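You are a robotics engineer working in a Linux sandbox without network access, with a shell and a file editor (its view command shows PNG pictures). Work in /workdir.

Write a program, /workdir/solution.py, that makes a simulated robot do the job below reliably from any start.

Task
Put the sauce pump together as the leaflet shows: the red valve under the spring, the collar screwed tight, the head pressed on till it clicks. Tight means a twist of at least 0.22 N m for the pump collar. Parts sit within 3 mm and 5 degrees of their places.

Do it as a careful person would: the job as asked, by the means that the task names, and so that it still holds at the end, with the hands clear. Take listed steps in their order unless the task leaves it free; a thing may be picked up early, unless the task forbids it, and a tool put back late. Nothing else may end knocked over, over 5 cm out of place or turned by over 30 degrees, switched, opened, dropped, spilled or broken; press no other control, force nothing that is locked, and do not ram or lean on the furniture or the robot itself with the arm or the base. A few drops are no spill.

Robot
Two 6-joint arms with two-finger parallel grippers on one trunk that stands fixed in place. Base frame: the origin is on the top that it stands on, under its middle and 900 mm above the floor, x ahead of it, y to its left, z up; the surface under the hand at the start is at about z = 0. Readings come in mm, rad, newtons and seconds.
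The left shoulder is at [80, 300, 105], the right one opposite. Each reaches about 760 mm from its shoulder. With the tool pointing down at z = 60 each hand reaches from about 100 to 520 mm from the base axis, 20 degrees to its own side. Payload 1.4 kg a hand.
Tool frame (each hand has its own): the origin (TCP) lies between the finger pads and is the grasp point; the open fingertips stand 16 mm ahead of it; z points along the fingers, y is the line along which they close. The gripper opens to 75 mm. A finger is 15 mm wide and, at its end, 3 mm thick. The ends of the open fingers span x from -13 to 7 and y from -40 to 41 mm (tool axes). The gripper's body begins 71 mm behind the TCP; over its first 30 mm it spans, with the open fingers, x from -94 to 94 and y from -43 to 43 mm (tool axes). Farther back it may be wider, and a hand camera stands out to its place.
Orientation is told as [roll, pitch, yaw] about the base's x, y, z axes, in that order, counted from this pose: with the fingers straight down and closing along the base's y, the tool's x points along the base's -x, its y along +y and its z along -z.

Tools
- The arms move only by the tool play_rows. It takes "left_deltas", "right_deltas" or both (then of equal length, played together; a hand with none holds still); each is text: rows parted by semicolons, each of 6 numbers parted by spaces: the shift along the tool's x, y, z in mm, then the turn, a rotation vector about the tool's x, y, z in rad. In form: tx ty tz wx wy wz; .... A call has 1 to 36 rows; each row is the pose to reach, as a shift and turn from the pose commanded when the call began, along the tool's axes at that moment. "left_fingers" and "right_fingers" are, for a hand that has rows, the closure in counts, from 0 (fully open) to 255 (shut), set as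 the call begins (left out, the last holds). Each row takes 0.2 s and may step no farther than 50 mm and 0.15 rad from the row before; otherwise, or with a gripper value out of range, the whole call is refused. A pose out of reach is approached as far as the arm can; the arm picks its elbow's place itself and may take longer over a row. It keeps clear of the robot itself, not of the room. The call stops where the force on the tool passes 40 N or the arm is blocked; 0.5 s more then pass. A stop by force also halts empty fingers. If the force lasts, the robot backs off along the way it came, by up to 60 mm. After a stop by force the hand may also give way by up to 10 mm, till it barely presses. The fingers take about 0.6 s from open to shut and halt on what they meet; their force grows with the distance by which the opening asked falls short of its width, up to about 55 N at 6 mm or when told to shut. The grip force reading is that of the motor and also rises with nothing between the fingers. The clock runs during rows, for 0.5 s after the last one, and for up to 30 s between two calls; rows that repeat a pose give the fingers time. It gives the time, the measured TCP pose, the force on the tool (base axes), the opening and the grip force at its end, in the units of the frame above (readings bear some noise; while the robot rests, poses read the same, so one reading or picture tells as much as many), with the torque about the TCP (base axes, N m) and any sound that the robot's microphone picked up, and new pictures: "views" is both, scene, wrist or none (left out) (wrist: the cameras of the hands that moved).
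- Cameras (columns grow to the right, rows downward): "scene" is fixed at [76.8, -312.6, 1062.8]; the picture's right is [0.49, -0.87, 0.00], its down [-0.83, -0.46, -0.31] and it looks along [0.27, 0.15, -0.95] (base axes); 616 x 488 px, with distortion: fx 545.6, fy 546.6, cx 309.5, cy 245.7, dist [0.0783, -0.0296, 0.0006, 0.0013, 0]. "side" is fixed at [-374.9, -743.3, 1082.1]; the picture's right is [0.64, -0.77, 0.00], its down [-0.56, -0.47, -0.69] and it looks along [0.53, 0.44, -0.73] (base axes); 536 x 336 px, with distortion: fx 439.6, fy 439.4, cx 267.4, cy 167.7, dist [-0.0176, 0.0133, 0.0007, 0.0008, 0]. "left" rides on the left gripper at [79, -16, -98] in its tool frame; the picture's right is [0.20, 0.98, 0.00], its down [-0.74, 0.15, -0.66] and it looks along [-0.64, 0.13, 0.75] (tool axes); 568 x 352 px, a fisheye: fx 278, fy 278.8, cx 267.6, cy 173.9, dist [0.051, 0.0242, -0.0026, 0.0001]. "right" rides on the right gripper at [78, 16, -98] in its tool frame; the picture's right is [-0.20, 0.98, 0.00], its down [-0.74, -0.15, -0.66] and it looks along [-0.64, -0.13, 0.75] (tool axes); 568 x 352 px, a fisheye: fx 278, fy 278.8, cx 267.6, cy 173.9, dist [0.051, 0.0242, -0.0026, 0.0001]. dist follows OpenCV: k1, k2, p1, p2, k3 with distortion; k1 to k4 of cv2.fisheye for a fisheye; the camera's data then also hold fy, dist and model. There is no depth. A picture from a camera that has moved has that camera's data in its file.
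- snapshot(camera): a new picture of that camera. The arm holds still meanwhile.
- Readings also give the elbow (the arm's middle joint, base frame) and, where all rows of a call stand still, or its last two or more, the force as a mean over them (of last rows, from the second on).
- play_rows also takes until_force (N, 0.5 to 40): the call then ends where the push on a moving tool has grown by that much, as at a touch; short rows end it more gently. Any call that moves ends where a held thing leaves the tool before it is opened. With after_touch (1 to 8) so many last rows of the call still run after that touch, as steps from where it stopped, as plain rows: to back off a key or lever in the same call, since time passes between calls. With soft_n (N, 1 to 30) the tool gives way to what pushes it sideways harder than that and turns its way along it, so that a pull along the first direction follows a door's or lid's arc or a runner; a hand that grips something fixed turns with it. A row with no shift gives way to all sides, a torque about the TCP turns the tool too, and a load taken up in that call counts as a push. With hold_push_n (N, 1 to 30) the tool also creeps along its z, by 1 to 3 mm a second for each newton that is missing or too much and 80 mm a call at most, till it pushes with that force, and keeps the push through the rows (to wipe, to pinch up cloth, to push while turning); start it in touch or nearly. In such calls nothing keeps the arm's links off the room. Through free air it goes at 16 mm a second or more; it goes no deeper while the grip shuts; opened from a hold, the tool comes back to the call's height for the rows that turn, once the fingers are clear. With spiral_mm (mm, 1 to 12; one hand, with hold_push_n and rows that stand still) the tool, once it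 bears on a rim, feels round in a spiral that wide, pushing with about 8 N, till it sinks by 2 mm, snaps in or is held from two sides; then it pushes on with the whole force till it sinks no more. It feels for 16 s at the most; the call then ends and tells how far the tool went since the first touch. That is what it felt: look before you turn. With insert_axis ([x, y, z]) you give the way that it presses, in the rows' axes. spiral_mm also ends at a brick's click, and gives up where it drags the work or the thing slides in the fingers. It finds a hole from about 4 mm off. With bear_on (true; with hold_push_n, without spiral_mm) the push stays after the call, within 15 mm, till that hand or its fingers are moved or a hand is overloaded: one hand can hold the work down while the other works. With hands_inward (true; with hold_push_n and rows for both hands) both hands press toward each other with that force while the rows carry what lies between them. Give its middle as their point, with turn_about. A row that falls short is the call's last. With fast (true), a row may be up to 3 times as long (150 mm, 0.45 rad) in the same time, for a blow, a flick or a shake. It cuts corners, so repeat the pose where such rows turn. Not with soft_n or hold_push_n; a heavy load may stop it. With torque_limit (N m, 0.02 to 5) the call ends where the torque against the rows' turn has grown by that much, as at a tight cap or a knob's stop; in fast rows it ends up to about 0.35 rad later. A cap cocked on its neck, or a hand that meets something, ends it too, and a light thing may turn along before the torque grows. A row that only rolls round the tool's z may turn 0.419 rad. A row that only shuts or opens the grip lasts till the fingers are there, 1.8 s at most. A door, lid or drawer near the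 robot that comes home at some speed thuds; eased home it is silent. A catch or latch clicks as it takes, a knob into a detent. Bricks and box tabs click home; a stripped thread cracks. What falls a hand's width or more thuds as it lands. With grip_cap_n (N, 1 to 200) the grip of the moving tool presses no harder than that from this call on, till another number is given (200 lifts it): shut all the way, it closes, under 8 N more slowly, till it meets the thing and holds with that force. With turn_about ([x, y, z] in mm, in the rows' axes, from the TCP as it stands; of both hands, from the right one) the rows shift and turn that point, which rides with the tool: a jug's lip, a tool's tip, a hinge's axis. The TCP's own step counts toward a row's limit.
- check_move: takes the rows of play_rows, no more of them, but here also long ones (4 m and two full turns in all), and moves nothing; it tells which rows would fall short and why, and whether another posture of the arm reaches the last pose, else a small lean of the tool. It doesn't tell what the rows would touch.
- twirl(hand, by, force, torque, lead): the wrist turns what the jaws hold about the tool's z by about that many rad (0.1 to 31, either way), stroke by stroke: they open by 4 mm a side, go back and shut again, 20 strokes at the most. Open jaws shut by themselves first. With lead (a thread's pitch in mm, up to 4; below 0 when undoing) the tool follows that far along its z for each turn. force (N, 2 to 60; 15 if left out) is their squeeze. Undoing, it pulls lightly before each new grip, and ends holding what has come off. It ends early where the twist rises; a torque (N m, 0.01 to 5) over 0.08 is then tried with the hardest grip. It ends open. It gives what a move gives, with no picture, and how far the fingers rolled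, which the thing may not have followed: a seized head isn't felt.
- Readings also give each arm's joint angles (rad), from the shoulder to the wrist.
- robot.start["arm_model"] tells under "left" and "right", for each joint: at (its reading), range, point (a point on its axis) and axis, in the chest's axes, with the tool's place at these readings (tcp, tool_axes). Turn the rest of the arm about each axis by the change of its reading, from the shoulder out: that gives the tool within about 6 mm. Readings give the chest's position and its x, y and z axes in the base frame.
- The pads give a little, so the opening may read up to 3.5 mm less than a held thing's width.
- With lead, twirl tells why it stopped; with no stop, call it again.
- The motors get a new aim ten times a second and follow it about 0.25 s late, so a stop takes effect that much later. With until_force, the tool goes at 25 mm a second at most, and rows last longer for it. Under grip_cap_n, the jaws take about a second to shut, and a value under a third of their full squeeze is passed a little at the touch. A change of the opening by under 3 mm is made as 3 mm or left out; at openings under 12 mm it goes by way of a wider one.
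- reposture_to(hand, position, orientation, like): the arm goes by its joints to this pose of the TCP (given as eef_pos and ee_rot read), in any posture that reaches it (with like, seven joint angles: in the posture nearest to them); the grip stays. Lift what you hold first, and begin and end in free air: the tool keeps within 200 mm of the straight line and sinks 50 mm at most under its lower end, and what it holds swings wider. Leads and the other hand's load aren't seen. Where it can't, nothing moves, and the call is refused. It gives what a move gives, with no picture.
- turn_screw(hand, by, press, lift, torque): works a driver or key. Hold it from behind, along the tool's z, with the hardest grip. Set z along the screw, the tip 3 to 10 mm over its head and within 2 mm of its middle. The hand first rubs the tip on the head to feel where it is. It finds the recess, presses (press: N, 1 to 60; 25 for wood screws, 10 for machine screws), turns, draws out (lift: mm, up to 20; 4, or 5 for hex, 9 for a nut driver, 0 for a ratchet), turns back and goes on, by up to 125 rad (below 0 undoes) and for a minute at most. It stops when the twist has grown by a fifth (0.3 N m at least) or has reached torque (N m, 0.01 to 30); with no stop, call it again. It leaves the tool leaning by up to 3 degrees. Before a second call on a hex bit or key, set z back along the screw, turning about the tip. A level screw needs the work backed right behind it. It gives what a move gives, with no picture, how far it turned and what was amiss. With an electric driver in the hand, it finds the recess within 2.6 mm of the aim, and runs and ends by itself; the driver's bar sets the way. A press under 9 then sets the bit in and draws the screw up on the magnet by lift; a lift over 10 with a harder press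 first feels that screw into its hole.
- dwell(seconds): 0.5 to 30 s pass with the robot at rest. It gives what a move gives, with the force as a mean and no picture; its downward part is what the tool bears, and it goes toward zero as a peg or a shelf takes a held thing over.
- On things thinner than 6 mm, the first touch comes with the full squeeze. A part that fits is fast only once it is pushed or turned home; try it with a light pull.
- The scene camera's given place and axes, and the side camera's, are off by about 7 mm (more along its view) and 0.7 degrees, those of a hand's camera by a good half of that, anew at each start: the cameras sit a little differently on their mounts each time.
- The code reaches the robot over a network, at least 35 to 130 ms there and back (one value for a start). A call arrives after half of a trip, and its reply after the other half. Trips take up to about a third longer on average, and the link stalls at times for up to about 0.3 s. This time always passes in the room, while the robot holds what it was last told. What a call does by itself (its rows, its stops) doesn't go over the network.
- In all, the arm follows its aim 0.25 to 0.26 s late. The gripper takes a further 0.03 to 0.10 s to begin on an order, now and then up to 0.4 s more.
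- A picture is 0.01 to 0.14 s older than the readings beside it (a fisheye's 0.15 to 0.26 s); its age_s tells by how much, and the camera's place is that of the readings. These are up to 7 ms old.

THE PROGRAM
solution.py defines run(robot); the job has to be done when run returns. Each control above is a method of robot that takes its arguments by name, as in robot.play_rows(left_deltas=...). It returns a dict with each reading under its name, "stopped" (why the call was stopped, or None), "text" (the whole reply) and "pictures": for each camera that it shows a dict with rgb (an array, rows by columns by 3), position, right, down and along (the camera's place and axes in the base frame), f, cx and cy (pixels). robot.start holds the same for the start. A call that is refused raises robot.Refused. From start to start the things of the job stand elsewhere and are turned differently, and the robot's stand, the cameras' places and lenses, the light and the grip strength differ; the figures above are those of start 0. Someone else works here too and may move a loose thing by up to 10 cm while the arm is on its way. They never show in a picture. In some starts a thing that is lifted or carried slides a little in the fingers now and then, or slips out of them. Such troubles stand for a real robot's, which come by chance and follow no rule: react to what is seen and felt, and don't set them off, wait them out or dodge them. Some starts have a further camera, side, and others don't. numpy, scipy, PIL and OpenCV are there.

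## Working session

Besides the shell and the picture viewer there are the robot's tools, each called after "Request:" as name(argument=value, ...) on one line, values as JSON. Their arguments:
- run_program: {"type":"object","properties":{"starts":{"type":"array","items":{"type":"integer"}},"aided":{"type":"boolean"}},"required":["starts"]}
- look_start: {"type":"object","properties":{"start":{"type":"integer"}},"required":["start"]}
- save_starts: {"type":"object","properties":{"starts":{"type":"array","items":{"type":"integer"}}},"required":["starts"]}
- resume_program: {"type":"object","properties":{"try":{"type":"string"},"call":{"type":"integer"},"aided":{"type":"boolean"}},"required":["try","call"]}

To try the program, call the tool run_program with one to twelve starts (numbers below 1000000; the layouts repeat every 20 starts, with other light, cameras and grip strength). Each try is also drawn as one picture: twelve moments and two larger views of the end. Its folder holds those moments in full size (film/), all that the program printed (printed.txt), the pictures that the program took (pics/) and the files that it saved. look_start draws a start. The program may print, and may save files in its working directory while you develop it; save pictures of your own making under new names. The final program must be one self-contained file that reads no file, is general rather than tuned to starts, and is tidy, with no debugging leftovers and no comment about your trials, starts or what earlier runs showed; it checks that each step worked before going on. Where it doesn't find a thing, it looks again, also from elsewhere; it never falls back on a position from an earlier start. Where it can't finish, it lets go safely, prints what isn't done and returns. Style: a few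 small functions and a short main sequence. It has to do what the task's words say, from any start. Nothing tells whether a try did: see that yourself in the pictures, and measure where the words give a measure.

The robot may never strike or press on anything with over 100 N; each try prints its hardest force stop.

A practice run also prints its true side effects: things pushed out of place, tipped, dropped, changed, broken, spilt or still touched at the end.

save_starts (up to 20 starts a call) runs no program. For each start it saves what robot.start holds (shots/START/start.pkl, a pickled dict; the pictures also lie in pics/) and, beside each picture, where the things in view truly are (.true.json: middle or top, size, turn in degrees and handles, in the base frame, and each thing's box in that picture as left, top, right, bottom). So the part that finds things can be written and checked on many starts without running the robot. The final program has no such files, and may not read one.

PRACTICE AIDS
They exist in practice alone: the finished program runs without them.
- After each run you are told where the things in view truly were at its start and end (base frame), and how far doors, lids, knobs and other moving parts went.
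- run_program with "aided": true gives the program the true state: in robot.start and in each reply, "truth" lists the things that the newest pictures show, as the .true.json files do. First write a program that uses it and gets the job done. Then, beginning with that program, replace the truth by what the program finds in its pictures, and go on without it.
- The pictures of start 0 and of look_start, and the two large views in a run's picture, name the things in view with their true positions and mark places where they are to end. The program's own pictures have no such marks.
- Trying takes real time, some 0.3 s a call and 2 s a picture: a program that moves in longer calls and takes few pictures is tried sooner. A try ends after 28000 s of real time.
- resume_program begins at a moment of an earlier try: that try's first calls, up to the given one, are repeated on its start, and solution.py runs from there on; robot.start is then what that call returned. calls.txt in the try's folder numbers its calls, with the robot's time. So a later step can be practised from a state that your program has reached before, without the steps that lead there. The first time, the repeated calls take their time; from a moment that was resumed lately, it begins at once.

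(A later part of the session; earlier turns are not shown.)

```bash
cd /workdir; cat src/f_job.py src/h_main.py
```

```text
# ---------------------------------------------------------------- the work top

BERTHS = (1.3, 1.6, 2, 2.5, 3)  # ever wider berths to give the other arm, until the robot is content


def parked(arm):
    return solve_joints(arm.side, tool_pose([60, 560 * arm.side, 240], 90 * DEG * arm.side, 25 * DEG))


class Bench:
    """What is known of the work top and of the pump so far, and ways to learn more."""

    def __init__(self, robot):
        self.rig, self.parts = Rig(robot), pump_parts()
        self.arms, self.crock = list(self.rig.arms.values()), self.parts["crock"]
        self.board, self.floor, self.views, self.fixtures, self.fitted = None, None, [], [], []
        self.random, self.whim = np.random.default_rng(0), 0  # a liking for other grasps, after one has failed

    def covers(self, *without):
        return [part for part in self.parts.values() if part.pose is not None and part not in without]

    def things(self, *without, pump=0.5):
        """All that the arms keep clear of, the pump by this berth; while a part is missing, it may stand anywhere."""
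        missing = [part.length for part in self.parts.values() if part.pose is None]
        unknown = [Thing("unknown", [box((-230, 200), (-400, 400), (0, max(missing) + 18))], self.board.pose, 0.6)] if missing else []
        known = [replace(part, berth=pump) if part in self.fitted else part for part in self.covers(*without)]
        return self.fixtures + unknown + known

    def obstacles(self, arm, berth, then=()):
        """These and the other arm, where it is and where it goes then."""
        other = self.rig.other(arm)
        pieces = [Thing("upper arm", UPPER_ARM_SOLIDS, other.model.links(other.joints())[0])]
        pieces += [piece for joints in (other.joints(), *then) for piece in limbs(other, joints, other.opening())]
        return self.things(arm.load, pump=1.0) + [replace(piece, berth=berth) for piece in pieces]

    def travel(self, arm, joints):
        for berth in BERTHS:
            way = route(arm, joints, self.obstacles(arm, berth))
            if self.rig.allows(arm, way):
                break
        arm.swing(*way, opening=None if arm.load else 75)

    def park(self, *arms):
        for arm in arms:
            if abs(arm.joints() - parked(arm)).max() > 0.1:
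                self.travel(arm, parked(arm))

    def look(self, camera):
        self.views.append(self.rig.look(camera))
        return self.views[-1]

    def take_post(self, arm, target, down, near, side=None, then=()):
        """Sets the arm's camera on the target, as nearly as may be that many degrees above it, that near, and on that
        side; it leaves the other arm room to go through the joints in then."""
        options = [lookouts(arm, target, near + np.array([0, 30, 60, 100, 150]), aside) for aside in (0, -0.7, 0.75)]
        joints, eyes = map(np.concatenate, zip(*options))
        lines = unit(eyes - target)
        costs = abs(np.arcsin(lines[:, 2]) / DEG - down) / 15 + norm(eyes - target, axis=1) / 70 + abs(joints[:, 5]) / 4
        costs[len(options[0][0]):] += 1
        if side is not None:
            costs += 4 * norm(unit(lines[:, :2]) - unit(side[:2]), axis=1)
        for cover in self.obstacles(arm, 1):
            costs += 5 * cover.hides(target, eyes) * (cover.distance(target[None]) > 6)
        joints = joints[np.argsort(costs)]
        for berth in BERTHS:
            obstacles = self.obstacles(arm, berth, then)
            while len(joints) and not (clear := clearance(limbs(arm, joints[:60], 75), obstacles, 26.0) > 25).any():
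                joints = joints[60:]
            if len(joints):
                post, joints = joints[clear.argmax()], joints[clear.argmax() + 1:]
                with suppress(NoWay):
                    way = route(arm, post, self.obstacles(arm, berth))
                    if self.rig.allows(arm, way, then):
                        arm.swing(*way, opening=75)
                        return True
        return False

    def look_round(self, target, down=45, near=190):
        """Takes two near pictures of a place, from the left and from the right."""
        views = []
        for side in (1, -1):
            arm = self.arms[int(target[1] + 170 * side < 0)]
            self.park(self.rig.other(arm))
            if self.take_post(arm, target, down, near, side * Y - 0.8 * X):
                views.append(self.look(arm.name))
        return views

    def calibrate(self):
        for arm in self.arms:
            heading = -arm.side * arm.joints()[0]
            raised = tool_pose(place(shift([60, 300 * arm.side, 240]) @ turn(Z, heading) @ shift(280 * X)), heading, 25 * DEG)
            arm.swing(solve_joints(arm.side, raised), parked(arm), opening=75)
        self.board = find_board(self.look("scene"))
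        for arm in self.arms:
            looks = np.array(LOOKS) * [1, arm.side, 1, arm.side * DEG, DEG, arm.side * DEG]
            stops = solve_joints(arm.side, tool_pose(looks[:, :3], *looks[:, 3:].T))
            for joints in stops:
                arm.swing(joints)
                self.look(arm.name)
            arm.swing(stops[0], parked(arm))
        calibrate(self.rig, self.views, self.board)
        balance_colours(self.rig, self.views, self.board)
        self.fixtures = fixtures(self.board)

    def scan(self, down=55):
        """Takes pictures of the whole board from above."""
        self.park(*self.arms)
        self.look("scene")
        spots = place(self.board.pose @ shift(np.outer([270, 90, -90, -270], Y)))
        for arm in self.arms:
            for spot in spots[::arm.side]:
                if arm.side * spot[1] > -200 and self.take_post(arm, spot, down, 290):
                    self.look(arm.name)
            self.park(arm)

    def locate(self, part, hints=()):
        """Finds a part in the pictures so far; while they leave doubt, looks nearer and from elsewhere."""
        part.pose = None
        for attempt, sure in enumerate((0.38, 0.29, 0.24, 0.2, 0.17)):
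            found = find(self.views, part, self.board, self.covers())
            if len(hints):
                pose, score = find_near(self.views, part, hints, self.covers() + [self.board])
                found = best_first(found + [(pose, 1.3 * score)])
            rivals = [score - 0.25 for pose, score in found if norm(place(pose - found[0][0])) > 30]
            if found and found[0][1] > sure + 0.5 * max(rivals + [0]):
                part.pose = found[0][0]
                return
            if attempt == 2 or not found:
                self.scan(35 + 8 * attempt)
            for pose, _ in found[:1 + (attempt > 0)]:
                self.look_round(place(pose @ shift(part.middle)), 55 - 6 * attempt)
        raise Trouble(f"the {part.name} is nowhere to be seen")

    def find_label(self):
        """Turns the crock's frame so that its x points to the label."""
        for _ in range(4):
            shares = label_shares(self.views, self.crock, self.covers(self.crock))
            guesses = np.where(np.isnan(shares), 0.33, shares)
            if np.sort(guesses)[-1] > np.sort(guesses)[-2] + 0.15:
                self.move_pump(self.crock.pose @ turn(Z, guesses.argmax() * 90 * DEG) @ inv(self.crock.pose))
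                self.rig.up, self.floor = self.crock.pose[:3, 2], self.crock.pose[2, 3]
                return
            for side in np.argsort(-guesses)[:2]:
                face = self.crock.pose @ turn(Z, side * 90 * DEG) @ shift([65, 0, 45])
                arm = self.arms[int(face[1, 3] + 400 * face[1, 0] < 0)]
                self.park(self.rig.other(arm))
                if self.take_post(arm, place(face), 35, 220, face[:3, 0]):
                    self.look(arm.name)
        raise Trouble("the crock's label is not to be seen")

    def survey(self):
        self.calibrate()
        self.scan()
        self.parts["plunger"].pose = self.board.pose @ shift(PLUNGER_SOCKET)
        for name in ("crock", "lid", "barrel", "collar", "head", "first ring", "second ring", "valve", "spring"):
            self.locate(self.parts[name])
        self.find_label()

    def find_again(self, part):
        """Looks how a part has come to lie that was just set down."""
        self.views.clear()
        self.look_round(place(part.pose @ shift(part.middle)), 55)
        self.locate(part, [part.pose])

    def survey_again(self, handled):
        """Takes new pictures, and looks for the part that was handled last and for all that is no longer where it was."""
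        hidden, hints = handled.name in SUNK and handled.pose is not None and self.on_pump(handled), []
        if not hidden and handled not in self.fitted:
            hints, handled.pose = [handled.pose] * (handled.pose is not None), None
        self.views.clear()
        self.scan()
        if self.fitted:
            self.find_pump()
        for part in self.covers(*self.fitted, handled, *[self.crock] * bool(self.fitted)):
            pose, score = refit(self.views, part, part.pose, self.board, self.covers(part))
            part.pose = None if score < 0.15 else pose if score > 0.3 else part.pose
        if self.crock.pose is None:
            self.locate(self.crock)
            self.find_label()
        heights = np.arange(handled.mouth, handled.mouth - handled.length / 2 if handled.name in SUNK else handled.seat - 7, -8)
        for part in self.parts.values():
            if part.pose is None:
                self.locate(part, hints + list(self.crock.pose @ shift(heights[:, None] * Z)) if part is handled else [])

    def find_pump(self):
        """Finds the crock with all that is on it, in case that it was moved."""
        pump = replace(self.crock, solids=joined(self.crock, *(part for part in self.fitted if part.name not in SUNK)))
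        before, others = self.crock.pose, self.covers(self.crock, *self.fitted)
        pose, score = refit(self.views, pump, before, self.board, others)
        pose, score = best_first(find(self.views, pump, self.board, others) + [(pose, 1.2 * score)])[0]
        if norm(place(pose - before)) > 20 and score > 0.15:
            self.move_pump(pose @ inv(before))
            self.find_label()
            self.seat(self.fitted)
        self.find_lid()

    def find_lid(self):
        """Brings the pump's pose up to date by its lid. Returns how that lies, and where the crock truly stands under it."""
        lid, others = self.parts["lid"], self.covers(self.crock, *self.fitted)
        top = Thing("lid", joined(*(part for part in self.fitted if part.name not in SUNK)), lid.pose)
        views = self.look_round(place(lid.pose), 30, 210)
        if len(views) < 2:
            raise Trouble("the hands cannot look at the pump")
        top.pose, _ = fit(views, top, freedoms((5, 5, 3), (1, 1, 3)), others + [self.crock])
        crock = self.crock.at(shift((self.floor - self.crock.pose[2, 3]) * Z) @ self.crock.pose)
        crock.pose, _ = fit(views, crock, freedoms((6, 6, 0), (0, 0, 4)), others + [top])
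        looses = [freedoms((1.5, 1.5, 1.5), (2, 2, 1.5)), freedoms((2, 2, 0), (0, 0, 1.5))]
        (pose, score), (stand, _) = fit_pair(views, [top, crock], looses, [10 * Z, 80 * Z], others)
        if score < 0.2:
            raise Trouble("the pump is not where it was")
        self.move_pump(shift(place(pose - lid.pose)) @ lid.pose @ turn(Z, yaw(inv(lid.pose) @ pose)) @ inv(lid.pose))
        return pose, stand

    def on_pump(self, part):
        local = inv(self.crock.pose) @ part.pose
        return norm(local[:2, 3]) < 7 and abs(local[2, 2]) > 0.95 and part.seat - 15 < self.height(part) < part.mouth - 1

    def height(self, part):
        """Of the part's lower end, counted from the crock's underside."""
        return min((inv(self.crock.pose) @ pose)[2, 3] for pose in same_poses(part, part.pose))

    def seat(self, parts):
        for part in parts:
            part.pose = self.crock.pose @ shift(part.seat * Z)

    def move_pump(self, move):
        for part in {self.crock, *self.fitted}:
            part.pose = move @ part.pose
# ---------------------------------------------------------------- the job

def stand_clear(bench):
    """Lets go of whatever is held and takes the hands away, as far as that can be done."""
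    for step in (lambda: free_hands(bench), *(lambda arm=arm: bench.park(arm) for arm in bench.arms)):
        try:
            step()
        except Trouble as trouble:
            print(f"The hands may not be clear, as {trouble}.")


def run(robot):
    bench = Bench(robot)
    steps = list(bench.parts.values())[1:]
    try:
        bench.survey()
        for part in steps:
            mount(bench, part)
        print("The pump is together.")
    except Trouble as trouble:
        print(f"Stopping, as {trouble}. Not done: {', '.join(part.name for part in steps if part not in bench.fitted)}.")
    stand_clear(bench)
```

```bash
cd /workdir; cat src/a_core.py
```

```text
"""Puts the sauce pump together: lid, barrel, valve, spring, plunger, collar, two rings and the head.

Lengths are in mm and angles in rad. A pose is a 4x4 matrix in the base frame; most helpers also take stacks of them.
"""
import itertools
from contextlib import suppress
from dataclasses import dataclass, replace
from functools import cache, cached_property, lru_cache

import cv2
import numpy as np
from numpy.linalg import inv, norm
from scipy.spatial import ConvexHull
from scipy.spatial.transform import Rotation

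X, Y, Z = np.eye(3)
DEG = np.pi / 180


class Trouble(Exception):
    """A step did not work out."""


class NoWay(Trouble):
    """There is no free way to a place."""


# ---------------------------------------------------------------- geometry

def shift(vector):
    vector = np.asarray(vector, float)
    pose = np.tile(np.eye(4), vector.shape[:-1] + (1, 1))
    pose[..., :3, 3] = vector
    return pose


def turn(axis, angle):
    vector = np.asarray(angle, float)[..., None] * axis
    pose = shift(0 * vector)
    pose[..., :3, :3] = Rotation.from_rotvec(vector.reshape(-1, 3)).as_matrix().reshape(vector.shape + (3,))
    return pose


def from_row(row):
    """The pose for a shift and a rotation vector."""
    return shift(row[..., :3]) @ turn(row[..., 3:], 1.0)


def to_row(pose):
    return np.concatenate([pose[..., :3, 3], Rotation.from_matrix(pose[..., :3, :3]).as_rotvec()], -1)


def place(pose):
    return pose[..., :3, 3]


def yaw(pose):
    return np.arctan2(pose[..., 1, 0], pose[..., 0, 0])


def tilt(pose):
    return np.arccos(np.clip(pose[..., 2, 2], -1, 1))


def apply(pose, points):
    return points @ np.swapaxes(pose[..., :3, :3], -1, -2) + pose[..., None, :3, 3]


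def unit(vector):
    return vector / np.maximum(norm(vector, axis=-1, keepdims=True), 1e-9)


def wrap(angle, period=2 * np.pi):
    return (angle + period / 2) % period - period / 2


def grid(*values):
    return [mesh.ravel() for mesh in np.meshgrid(*values, indexing="ij")]


def robust_step(residuals, x, rounds=8):
    """Improves x, whose prior is the unit normal, by one linearisation; residuals well over 0.5 count as outliers."""
    here = residuals(x)
    slopes = np.transpose([(residuals(x + 1e-3 * axis) - here) / 1e-3 for axis in np.eye(len(x))])
    step = 0 * x
    for _ in range(rounds):
        weighted = slopes.T * (1 / (1 + ((here + slopes @ step) / 0.5) ** 2))
        step = -np.linalg.solve(weighted @ slopes + np.eye(len(x)), weighted @ here + x)
    return x + step


def tool_pose(position, heading, lean, roll=0.0):
    """The fingers point down, swung by lean towards the compass direction heading."""
    return shift(position) @ turn(Z, heading) @ turn(Y, np.pi - lean) @ turn(Z, roll)


# ---------------------------------------------------------------- kinematics

SIDES = {"left": 1, "right": -1}
LOWEST = np.array([-2.58, -1.535, 0.035, -1.535, 0.035, -2.059])
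HIGHEST = np.array([2.58, 2.059, 3.054, 1.535, 3.106, 2.059])
BACKLASH = np.array([0.04, 0.03, 0, 0.1, 0.18, 0.18]) * DEG  # how far a joint trails its reading
STICTION = np.array([0.08, 0.2, 0.12, 0.56, 0.53, 0.55]) * DEG  # how far the reading trails the command
COMPLIANCE = np.array([0.2, 0.18, 0.14, 2.1, 2.1, 2.1]) * DEG / 1000  # how far a joint yields to each N mm
RUN_UP = np.array([0.35, 0.5, 0.7, 0, 0, 0]) * DEG  # a swing that gets the big joints sliding
UPPER_ARM, FOREARM, WRIST, HAND = np.array([[0, 0, 264], [-60, 0, 245], [0, 0, 73.7], [44, 0, 166.5]])
PINCH = np.array([-1.0, 0, 8])  # the point of the pads that is laid on a part's axis
FINGERTIP = np.array([0, 0, 14.5])


def links(side, joints):
    """Frames of shoulder, elbow, forearm's end, wrist and tool; side is 1 for the left arm and -1 for the right."""
    q = np.moveaxis(joints, -1, 0)
    shoulder = shift([60, 300 * side, 105]) @ turn(Z, -side * q[0]) @ shift(20 * X) @ turn(Y, q[1])
    elbow = shoulder @ shift(UPPER_ARM) @ turn(Y, q[2])
    forearm = elbow @ shift(FOREARM) @ turn(Y, q[3])
    wrist = forearm @ shift(WRIST) @ turn(X, side * (np.pi / 2 - q[4]))
    return shoulder, elbow, forearm, wrist, wrist @ turn(Z, -side * q[5]) @ shift(HAND)


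def solve_joints(side, tool):
    """Inverse kinematics; NaN where the arm is too short."""
    wrist = place(tool @ shift(-HAND)) - [60, 300 * side, 105]
    heading = np.arctan2(wrist[..., 1], wrist[..., 0])
    axes = turn(Z, -heading) @ tool
    pitch = np.arctan2(axes[..., 0, 2], axes[..., 2, 2]) % (2 * np.pi)
    out = norm(wrist[..., :2], axis=-1) - 20 - WRIST[2] * np.sin(pitch)
    up = wrist[..., 2] - WRIST[2] * np.cos(pitch)
    a, b, crank = norm(UPPER_ARM), norm(FOREARM), np.arctan2(FOREARM[0], FOREARM[2])
    cosine = (out ** 2 + up ** 2 - a * a - b * b) / (2 * a * b)
    bend = np.arccos(np.where(abs(cosine) <= 1, cosine, np.nan))
    shoulder = np.arctan2(out, up) - np.arctan2(b * np.sin(bend), a + b * cosine)
    return np.stack([-side * heading, shoulder, bend - crank, pitch - shoulder - bend + crank,
                     np.pi / 2 + side * np.arcsin(np.clip(axes[..., 1, 2], -1, 1)),
                     -side * np.arctan2(axes[..., 1, 0], axes[..., 1, 1])], -1)


# ---------------------------------------------------------------- cameras

def camera_pose(picture):
    pose = shift(picture["position"])
    pose[:3, :3] = Rotation.from_matrix(np.transpose([picture[key] for key in ("right", "down", "along")])).as_matrix()
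    return pose


@dataclass(eq=False)
class View:
    """A picture with its camera's pose and with the joints, tool poses and openings of both arms at that moment."""
    camera: str
    picture: dict
    pose: np.ndarray
    joints: dict
    hands: dict
    balance: np.ndarray  # the gains that take the camera's colour cast away

    def project(self, points, pose=None):
        pose = self.pose if pose is None else pose
        x, y, z = np.moveaxis((points - place(pose)) @ pose[:3, :3], -1, 0)
        lens = self.picture
        if lens["model"] == "fisheye":
            radius = np.hypot(x, y) + 1e-9
            angle = np.minimum(np.arctan2(radius, z), 1.6)
            scale = angle * np.polyval([*lens["dist"][3::-1], 1], angle ** 2) / radius
            u, v = x * scale, y * scale
        else:
            k1, k2, p1, p2, k3 = lens["dist"]
            x, y = x / np.maximum(z, 1), y / np.maximum(z, 1)
            square = np.minimum(x * x + y * y, 1.5)
            scale = np.polyval([k3, k2, k1, 1], square)
            u = x * scale + 2 * p1 * x * y + p2 * (square + 2 * x * x)
            v = y * scale + 2 * p2 * x * y + p1 * (square + 2 * y * y)
        return np.stack([lens["f"] * u + lens["cx"], lens["fy"] * v + lens["cy"]], -1)

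    def move_to(self, pose):
        """Takes the hand's camera, and that hand with it, to lie elsewhere."""
        tool, opening = self.hands[self.camera]
        self.pose, self.hands[self.camera] = pose, (pose @ inv(self.pose) @ tool, opening)

    def rays(self, pixels):
        """Unit directions in the camera's frame."""
        lens = self.picture
        matrix = np.array([[lens["f"], 0, lens["cx"]], [0, lens["fy"], lens["cy"]], [0, 0, 1]])
        undistort = cv2.fisheye.undistortPoints if lens["model"] == "fisheye" else cv2.undistortPoints
        flat = undistort(np.array(pixels, float).reshape(-1, 1, 2), matrix, np.array(lens["dist"], float))[:, 0]
        return unit(np.c_[flat, np.ones(len(flat))])


def sample(image, pixels):
    """Interpolated values; NaN outside the picture."""
    flat = np.ascontiguousarray(pixels, np.float32).reshape(-1, 2)
    rows = np.resize(flat, (len(flat) // 512 + 1, 512, 2))
    values = cv2.remap(image, rows, None, cv2.INTER_LINEAR, borderValue=[np.nan] * 4)
    return values.reshape(-1, *image.shape[2:])[:len(flat)].reshape(pixels.shape[:-1] + image.shape[2:])


def pixels_across(view, points, outwards, along, pose=None):
    """Pixels of edge points, and the edge's unit normals in the picture on the side that outwards points to."""
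    pixels, out, ahead = (view.project(points + 0.2 * step, pose) for step in (0, outwards, along))
    normals = unit(ahead - pixels)[..., ::-1] * [1, -1]
    return pixels, normals * np.where(((out - pixels) * normals).sum(-1, keepdims=True) < 0, -1, 1)


def strongest_step(strength, offsets, spread):
    """For each row of edge strengths: the offset of the best peak near zero, and that peak's height."""
    strength = np.nan_to_num(strength)
    before, here, after = strength[:, :-2], strength[:, 1:-1], strength[:, 2:]
    peaks = np.where((here >= before) & (here > after) & (before != 0) & (after != 0), np.maximum(here, 0), 0)
    best = np.arange(len(peaks)), (np.sqrt(peaks) * np.exp(-0.5 * (offsets[1:-1] / spread) ** 2)).argmax(1)
    bulge = np.minimum(before[best] - 2 * here[best] + after[best], -1e-9)
    fraction = np.clip(0.5 * (before[best] - after[best]) / bulge, -0.5, 0.5)
    return offsets[1:-1][best[1]] + fraction * (offsets[1] - offsets[0]), peaks[best]


# ---------------------------------------------------------------- arms

class ArmModel:
    """How an arm and its camera truly lie at given readings.

    The error holds 6 joint offsets, 6 numbers for the camera's mount, the shoulder's sag and a shift of the base."""

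    def __init__(self, side, mount, error):
        self.side, self.mount, self.error = side, mount @ from_row(error[6:12]), error
        home = solve_joints(side, tool_pose([400, 297 * side, 130], 0, 0))
        wrong, right = place(links(side, np.array([home + self.offsets(home), home]))[-1])
        self.base = shift(error[13:] + right - wrong)

    def offsets(self, joints):
        return self.error[:6] + (self.error[12] + 0.002) * (np.sin(joints[..., 1:2]) - 0.3) * np.eye(6)[1]

    def links(self, joints):
        return [self.base @ link for link in links(self.side, joints + self.offsets(joints))]

    def tool(self, joints):
        return self.links(joints)[-1]

    def solve(self, tool):
        joints = solve_joints(self.side, inv(self.base) @ tool)
        return joints - self.offsets(joints - self.error[:6])


def room(joints):
    """How far these joints are from the nearest limit; the wrist also has to stay ahead of the shoulder's upright axis."""
    pitches = np.cumsum(joints[..., 1:4], -1)
    ahead = np.sin(pitches) @ [UPPER_ARM[2], FOREARM[2], WRIST[2]] + FOREARM[0] * np.cos(pitches[..., 1])
    return np.nan_to_num(np.minimum(np.minimum(joints - LOWEST, HIGHEST - joints).min(-1), (ahead - 25) / 200), nan=-9)


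class Arm:
    """One arm: its readings, and moves to true poses."""

    def __init__(self, rig, name, side):
        self.rig, self.name, self.side = rig, name, side
        self.read_joints = solve_joints(side, self.read_pose())
        self.slack, self.extra = np.zeros((2, 6))  # the backlash taken up, and what commands have on top to beat friction
        self.aim = self.joints()  # where the present command takes the joints if nothing is in the way
        self.drawn_mount = inv(self.read_pose()) @ camera_pose(rig.robot.start["pictures"][name])
        self.model = ArmModel(side, self.drawn_mount, np.zeros(16))
        self.load = self.hold = self.source = None  # the part in the fingers, its pose in the tool's frame, where it was

    def reading(self, key):
        return np.array(self.rig.reply[f"{self.name}_{key}"])

    def read_pose(self):
        roll, pitch, heading = self.reading("ee_rot")
        return shift(self.reading("eef_pos")) @ turn(Z, heading) @ turn(Y, pitch) @ turn(X, roll) @ turn(Y, np.pi)

    def update(self):
        moved = solve_joints(self.side, self.read_pose()) - self.read_joints
        self.slack, self.read_joints = np.clip(self.slack + moved, -BACKLASH, BACKLASH), self.read_joints + moved
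        if self.load:
            self.load.pose = self.pose() @ self.hold

    def joints(self):
        return self.read_joints - self.slack

    def pose(self):
        return self.model.tool(self.joints())

    def opening(self):
        return float(self.reading("opening"))

    def rows(self, commands):
        """As text: the rows that lead from the first of these joints through the others."""
        tools = links(self.side, np.array(commands))[-1]
        rows = to_row(inv(tools[0]) @ tools[1:])
        for before, row in itertools.pairwise(rows):
            row[3:] -= 2 * np.pi * unit(row[3:]) * (norm(row[3:] - before[3:]) > np.pi)
        return ";".join(" ".join(f"{value:.4f}" for value in row) for row in rows)

    def play(self, path, opening=None, gain=6, trust=1.0, **options):
        """One call through these joints, allowing for backlash and stiction.

        Trust is how far the readings after it tell where the command lies; in touch they do not."""
        most, commands = BACKLASH + STICTION, [self.aim + self.extra]
        for before, joints in itertools.pairwise([self.aim, *self.between(self.aim, path[0], 38), *path[1:]]):
            self.extra = np.clip(self.extra + gain * (joints - before), -most, most)
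            commands.append(joints + self.extra)
        if opening is not None:
            options[self.name + "_fingers"] = int(round(255 * (1 - opening / 75)))
        reply = self.rig.call("play_rows", **{self.name + "_deltas": self.rows(commands)}, **options)
        if reply["stopped"]:
            self.extra, trust = self.slack, 1.0
        self.aim = path[-1] + trust * (self.joints() - path[-1])
        if self.load and self.opening() < 4:
            lost, self.load = self.load, None
            raise Trouble(f"the {lost.name} slipped out of the fingers")
        return reply

    def between(self, start, end, step=33.0):
        """Evenly spaced joints after start, up to end, close enough to be rows."""
        tools = links(self.side, np.linspace(start, end, 17))[-1]
        moves = to_row(inv(tools[:-1]) @ tools[1:])
        count = 16 * max(norm(moves[:, :3], axis=1).max() / step, norm(moves[:, 3:], axis=1).max() / 0.095)
        return np.linspace(start, end, int(count) + 2)[1:]

    def through(self, waypoints):
        """Joints that lead through the waypoints and wait at each, as the arm would else cut the corner."""
        return np.vstack([[*self.between(a, b), b, b] for a, b in itertools.pairwise([self.joints(), *waypoints])])

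    def swing(self, *waypoints, **options):
        path = self.through(waypoints)
        for rows in np.array_split(path, len(path) // 31 + 1):
            stopped = self.play(rows, **options)["stopped"]
            if stopped or norm(self.at(PINCH) - self.at(PINCH, rows[-1])) > 30:
                raise Trouble(f"the {self.name} arm was stopped on its way")

    def line(self, goal, step=15.0):
        """Joints along the straight way to a tool pose."""
        start = self.pose()
        move = to_row(inv(start) @ goal)
        count = min(26, int(max(norm(move[:3]) / step, norm(move[3:]) / 0.08)) + 1)
        path = self.model.solve(start @ from_row(np.linspace(0, 1, count + 1)[1:, None] * move))
        if np.isnan(path).any():
            raise Trouble(f"a place is out of the {self.name} arm's reach")
        return path

    def slide(self, goal, step=15.0, **options):
        path = self.line(goal, step)
        return self.play([*path, path[-1], path[-1]], **options)

    def at(self, point, joints=None):
        """Where a point of the tool's frame is, or would be at these joints."""
        return place(self.model.tool(self.joints() if joints is None else joints) @ shift(point))

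    def slopes(self, point):
        """How it moves with each joint."""
        return (self.at(point, self.joints() + 1e-4 * np.eye(6)) - self.at(point)) / 1e-4

    def reach(self, point, targets):
        """Joints that take it to these near places by shoulder and elbow alone; the wrist would stick."""
        joints, steps = np.tile(self.aim, (len(targets), 1)), inv(self.slopes(point)[:3])
        for _ in range(3):
            joints[:, :3] += (targets - self.at(point, joints)) @ steps
        return joints

    def settle(self, goal, point, step=15.0):
        """Goes straight to a tool pose, and corrects until this point of the tool's frame is in its place or something
        is in the way. Returns how far off it stays."""
        target = place(goal @ shift(point))
        self.slide(goal, step)
        for within in (1.0, 1.2, 1.5):
            if norm((target - self.at(point)) * [1, 1, 0.6]) > within and norm(self.reading("ft_force")) < 11:
                self.play(self.reach(point, [target] * 2), gain=2, soft_n=30)
        return norm(target - self.at(point))

    def arrive(self, point, target, onward=0.0):
        """Brings the point down to a place, and that much onward. The joints always come from the same side, so that
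        their friction always leaves them equally far behind."""
        above, *path = self.reach(point, target - np.outer([-6, *np.arange(0, onward, 2), onward], self.rig.up))
        run_up = np.copysign(np.maximum(abs(path[0] - above), RUN_UP), path[0] - above + 1e-4)
        self.play([*(path[0] - np.outer([1, 0.65, 0.35, 0.12], run_up)), *path, path[-1]], trust=0.7 * (not onward), soft_n=30)
        self.slack[:3] = np.copysign(BACKLASH, run_up)[:3]

    def wiggle(self, point, radius):
        """Feels about for an opening in a widening spiral, bearing down a little more as it goes, and comes back to its middle."""
        share = np.linspace(0, 1, 35)[1:]
        radii, angles = radius * np.minimum(0.3 + 0.9 * share, 5 - 5 * share), 11 * np.pi * share
        across = np.cross(self.rig.up, np.c_[radii * np.cos(angles), radii * np.sin(angles), 0 * share])
        self.play(self.reach(point, self.at(point) + across - np.outer(2.5 * share - 1, self.rig.up)), trust=0, soft_n=30)

    def push(self):
        return self.reading("ft_force") @ self.rig.up

    def lower(self, goal, point, force):
        """Goes straight down to a tool pose or a snap, pushing with about that force at the most, and then eases off.

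        The soft joints are wound up just as an upright force bends them. Returns how far the point stays above its goal."""
        def height(joints=None):
            return (self.at(point, joints) - place(goal @ shift(point))) @ up

        def line(level):
            return self.model.solve(shift(level * up) @ goal)

        up, options = self.rig.up, {"soft_n": 30} if force <= 15 else {}
        top, now = height(self.aim), height()
        astray, lag, sliding, snaps = self.aim - line(top), now - top, False, self.rig.snaps
        for call in range(60):
            rises = self.slopes(point) @ up
            bend, give, spare = -COMPLIANCE * rises, COMPLIANCE @ rises ** 2, force - self.push()
            load = min(max(self.push() - 3, 0), max(lag - 1.5, 0) / give * 2)
            if now + 0.3 * load < 0.5 or lag > 2.5 and (spare < 0 or lag > 3 + 1.3 * force * give) or self.rig.snaps > snaps:
                break
            if sliding or lag < 2.5:
                stride, wind = np.clip(min(now / 2 - 4, spare / 2.5 + 3), 2, 6), 0
            else:
                stride, wind = 0, np.clip(0.6 * give * (spare + 2), 1.5, 6)
            level, wound = now - np.clip(lag, 0, 2) - stride, max(lag - 2, 0) + wind
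            aim = line(level) + astray * np.clip(1 - (top - level) / 15, 0, 1) + wound * bend / give
            self.play([aim] * 2, gain=0 if call else 6, trust=0, **options)
            sliding, now = now - height() > 0.65 * (stride + wind), height()
            lag = now - level + wound
        if lag > 2.5:
            self.ease_off()
        return height()

    def ease_off(self):
        """Takes the push off what the tool bears on; the readings rise as the arm's links straighten."""
        before, wound = self.at(PINCH), (self.at(PINCH) - self.at(PINCH, self.aim)) @ self.rig.up
        self.play([self.joints()] * 2, gain=0, trust=0)
        for _ in range(2):
            risen, before = (self.at(PINCH) - before) @ self.rig.up, self.at(PINCH)
            if 1.5 < risen < 0.75 * wound:
                self.play([self.joints()] * 2, gain=0, trust=0)
            wound = risen
        if wound > 5:
            self.aim = self.joints()

    def grip(self, opening, **options):
        return self.play([self.aim] * 4, opening, **options)


class Rig:
    """The robot with its newest readings."""

    def __init__(self, robot):
        self.robot, self.reply, self.snaps = robot, robot.start, 0
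        self.up = Z  # the direction against which parts are pushed in
        self.arms = {name: Arm(self, name, side) for name, side in SIDES.items()}
        self.scene_error, self.balance = np.zeros(6), {camera: np.ones(3) for camera in ("scene", *SIDES)}

    def call(self, control, **options):
        try:
            self.reply = getattr(self.robot, control)(**options)
        except self.robot.Refused as refusal:
            raise Trouble(f"{control} was refused: {refusal}") from refusal
        self.snaps += "snap" in str(self.reply.get("heard"))
        for arm in self.arms.values():
            arm.update()
        return self.reply

    def allows(self, arm, waypoints, then=()):
        """Whether the robot, which keeps its arms well apart, would take one along a way and then the other through some joints."""
        other, path = self.other(arm), arm.through(waypoints)
        path = path[::-len(path) // 28][::-1]
        moves = {arm: [*path] + [path[-1]] * len(then), other: [other.aim] * len(path) + [*then]}
        try:
            reply = self.robot.check_move(**{each.name + "_deltas": each.rows([each.aim, *rows]) for each, rows in moves.items()})
        except self.robot.Refused:
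            return False
        return "every row is in reach" in reply["text"]

    def look(self, camera):
        picture = self.robot.snapshot(camera=camera)["pictures"][camera]
        if camera in self.arms:
            pose = self.arms[camera].pose() @ self.arms[camera].model.mount
        else:
            pose = camera_pose(picture) @ from_row(self.scene_error)
        return View(camera, picture, pose, {name: arm.joints() for name, arm in self.arms.items()},
                    {name: (arm.pose(), arm.opening()) for name, arm in self.arms.items()}, self.balance[camera])

    def other(self, arm):
        return self.arms["right" if arm.name == "left" else "left"]
```

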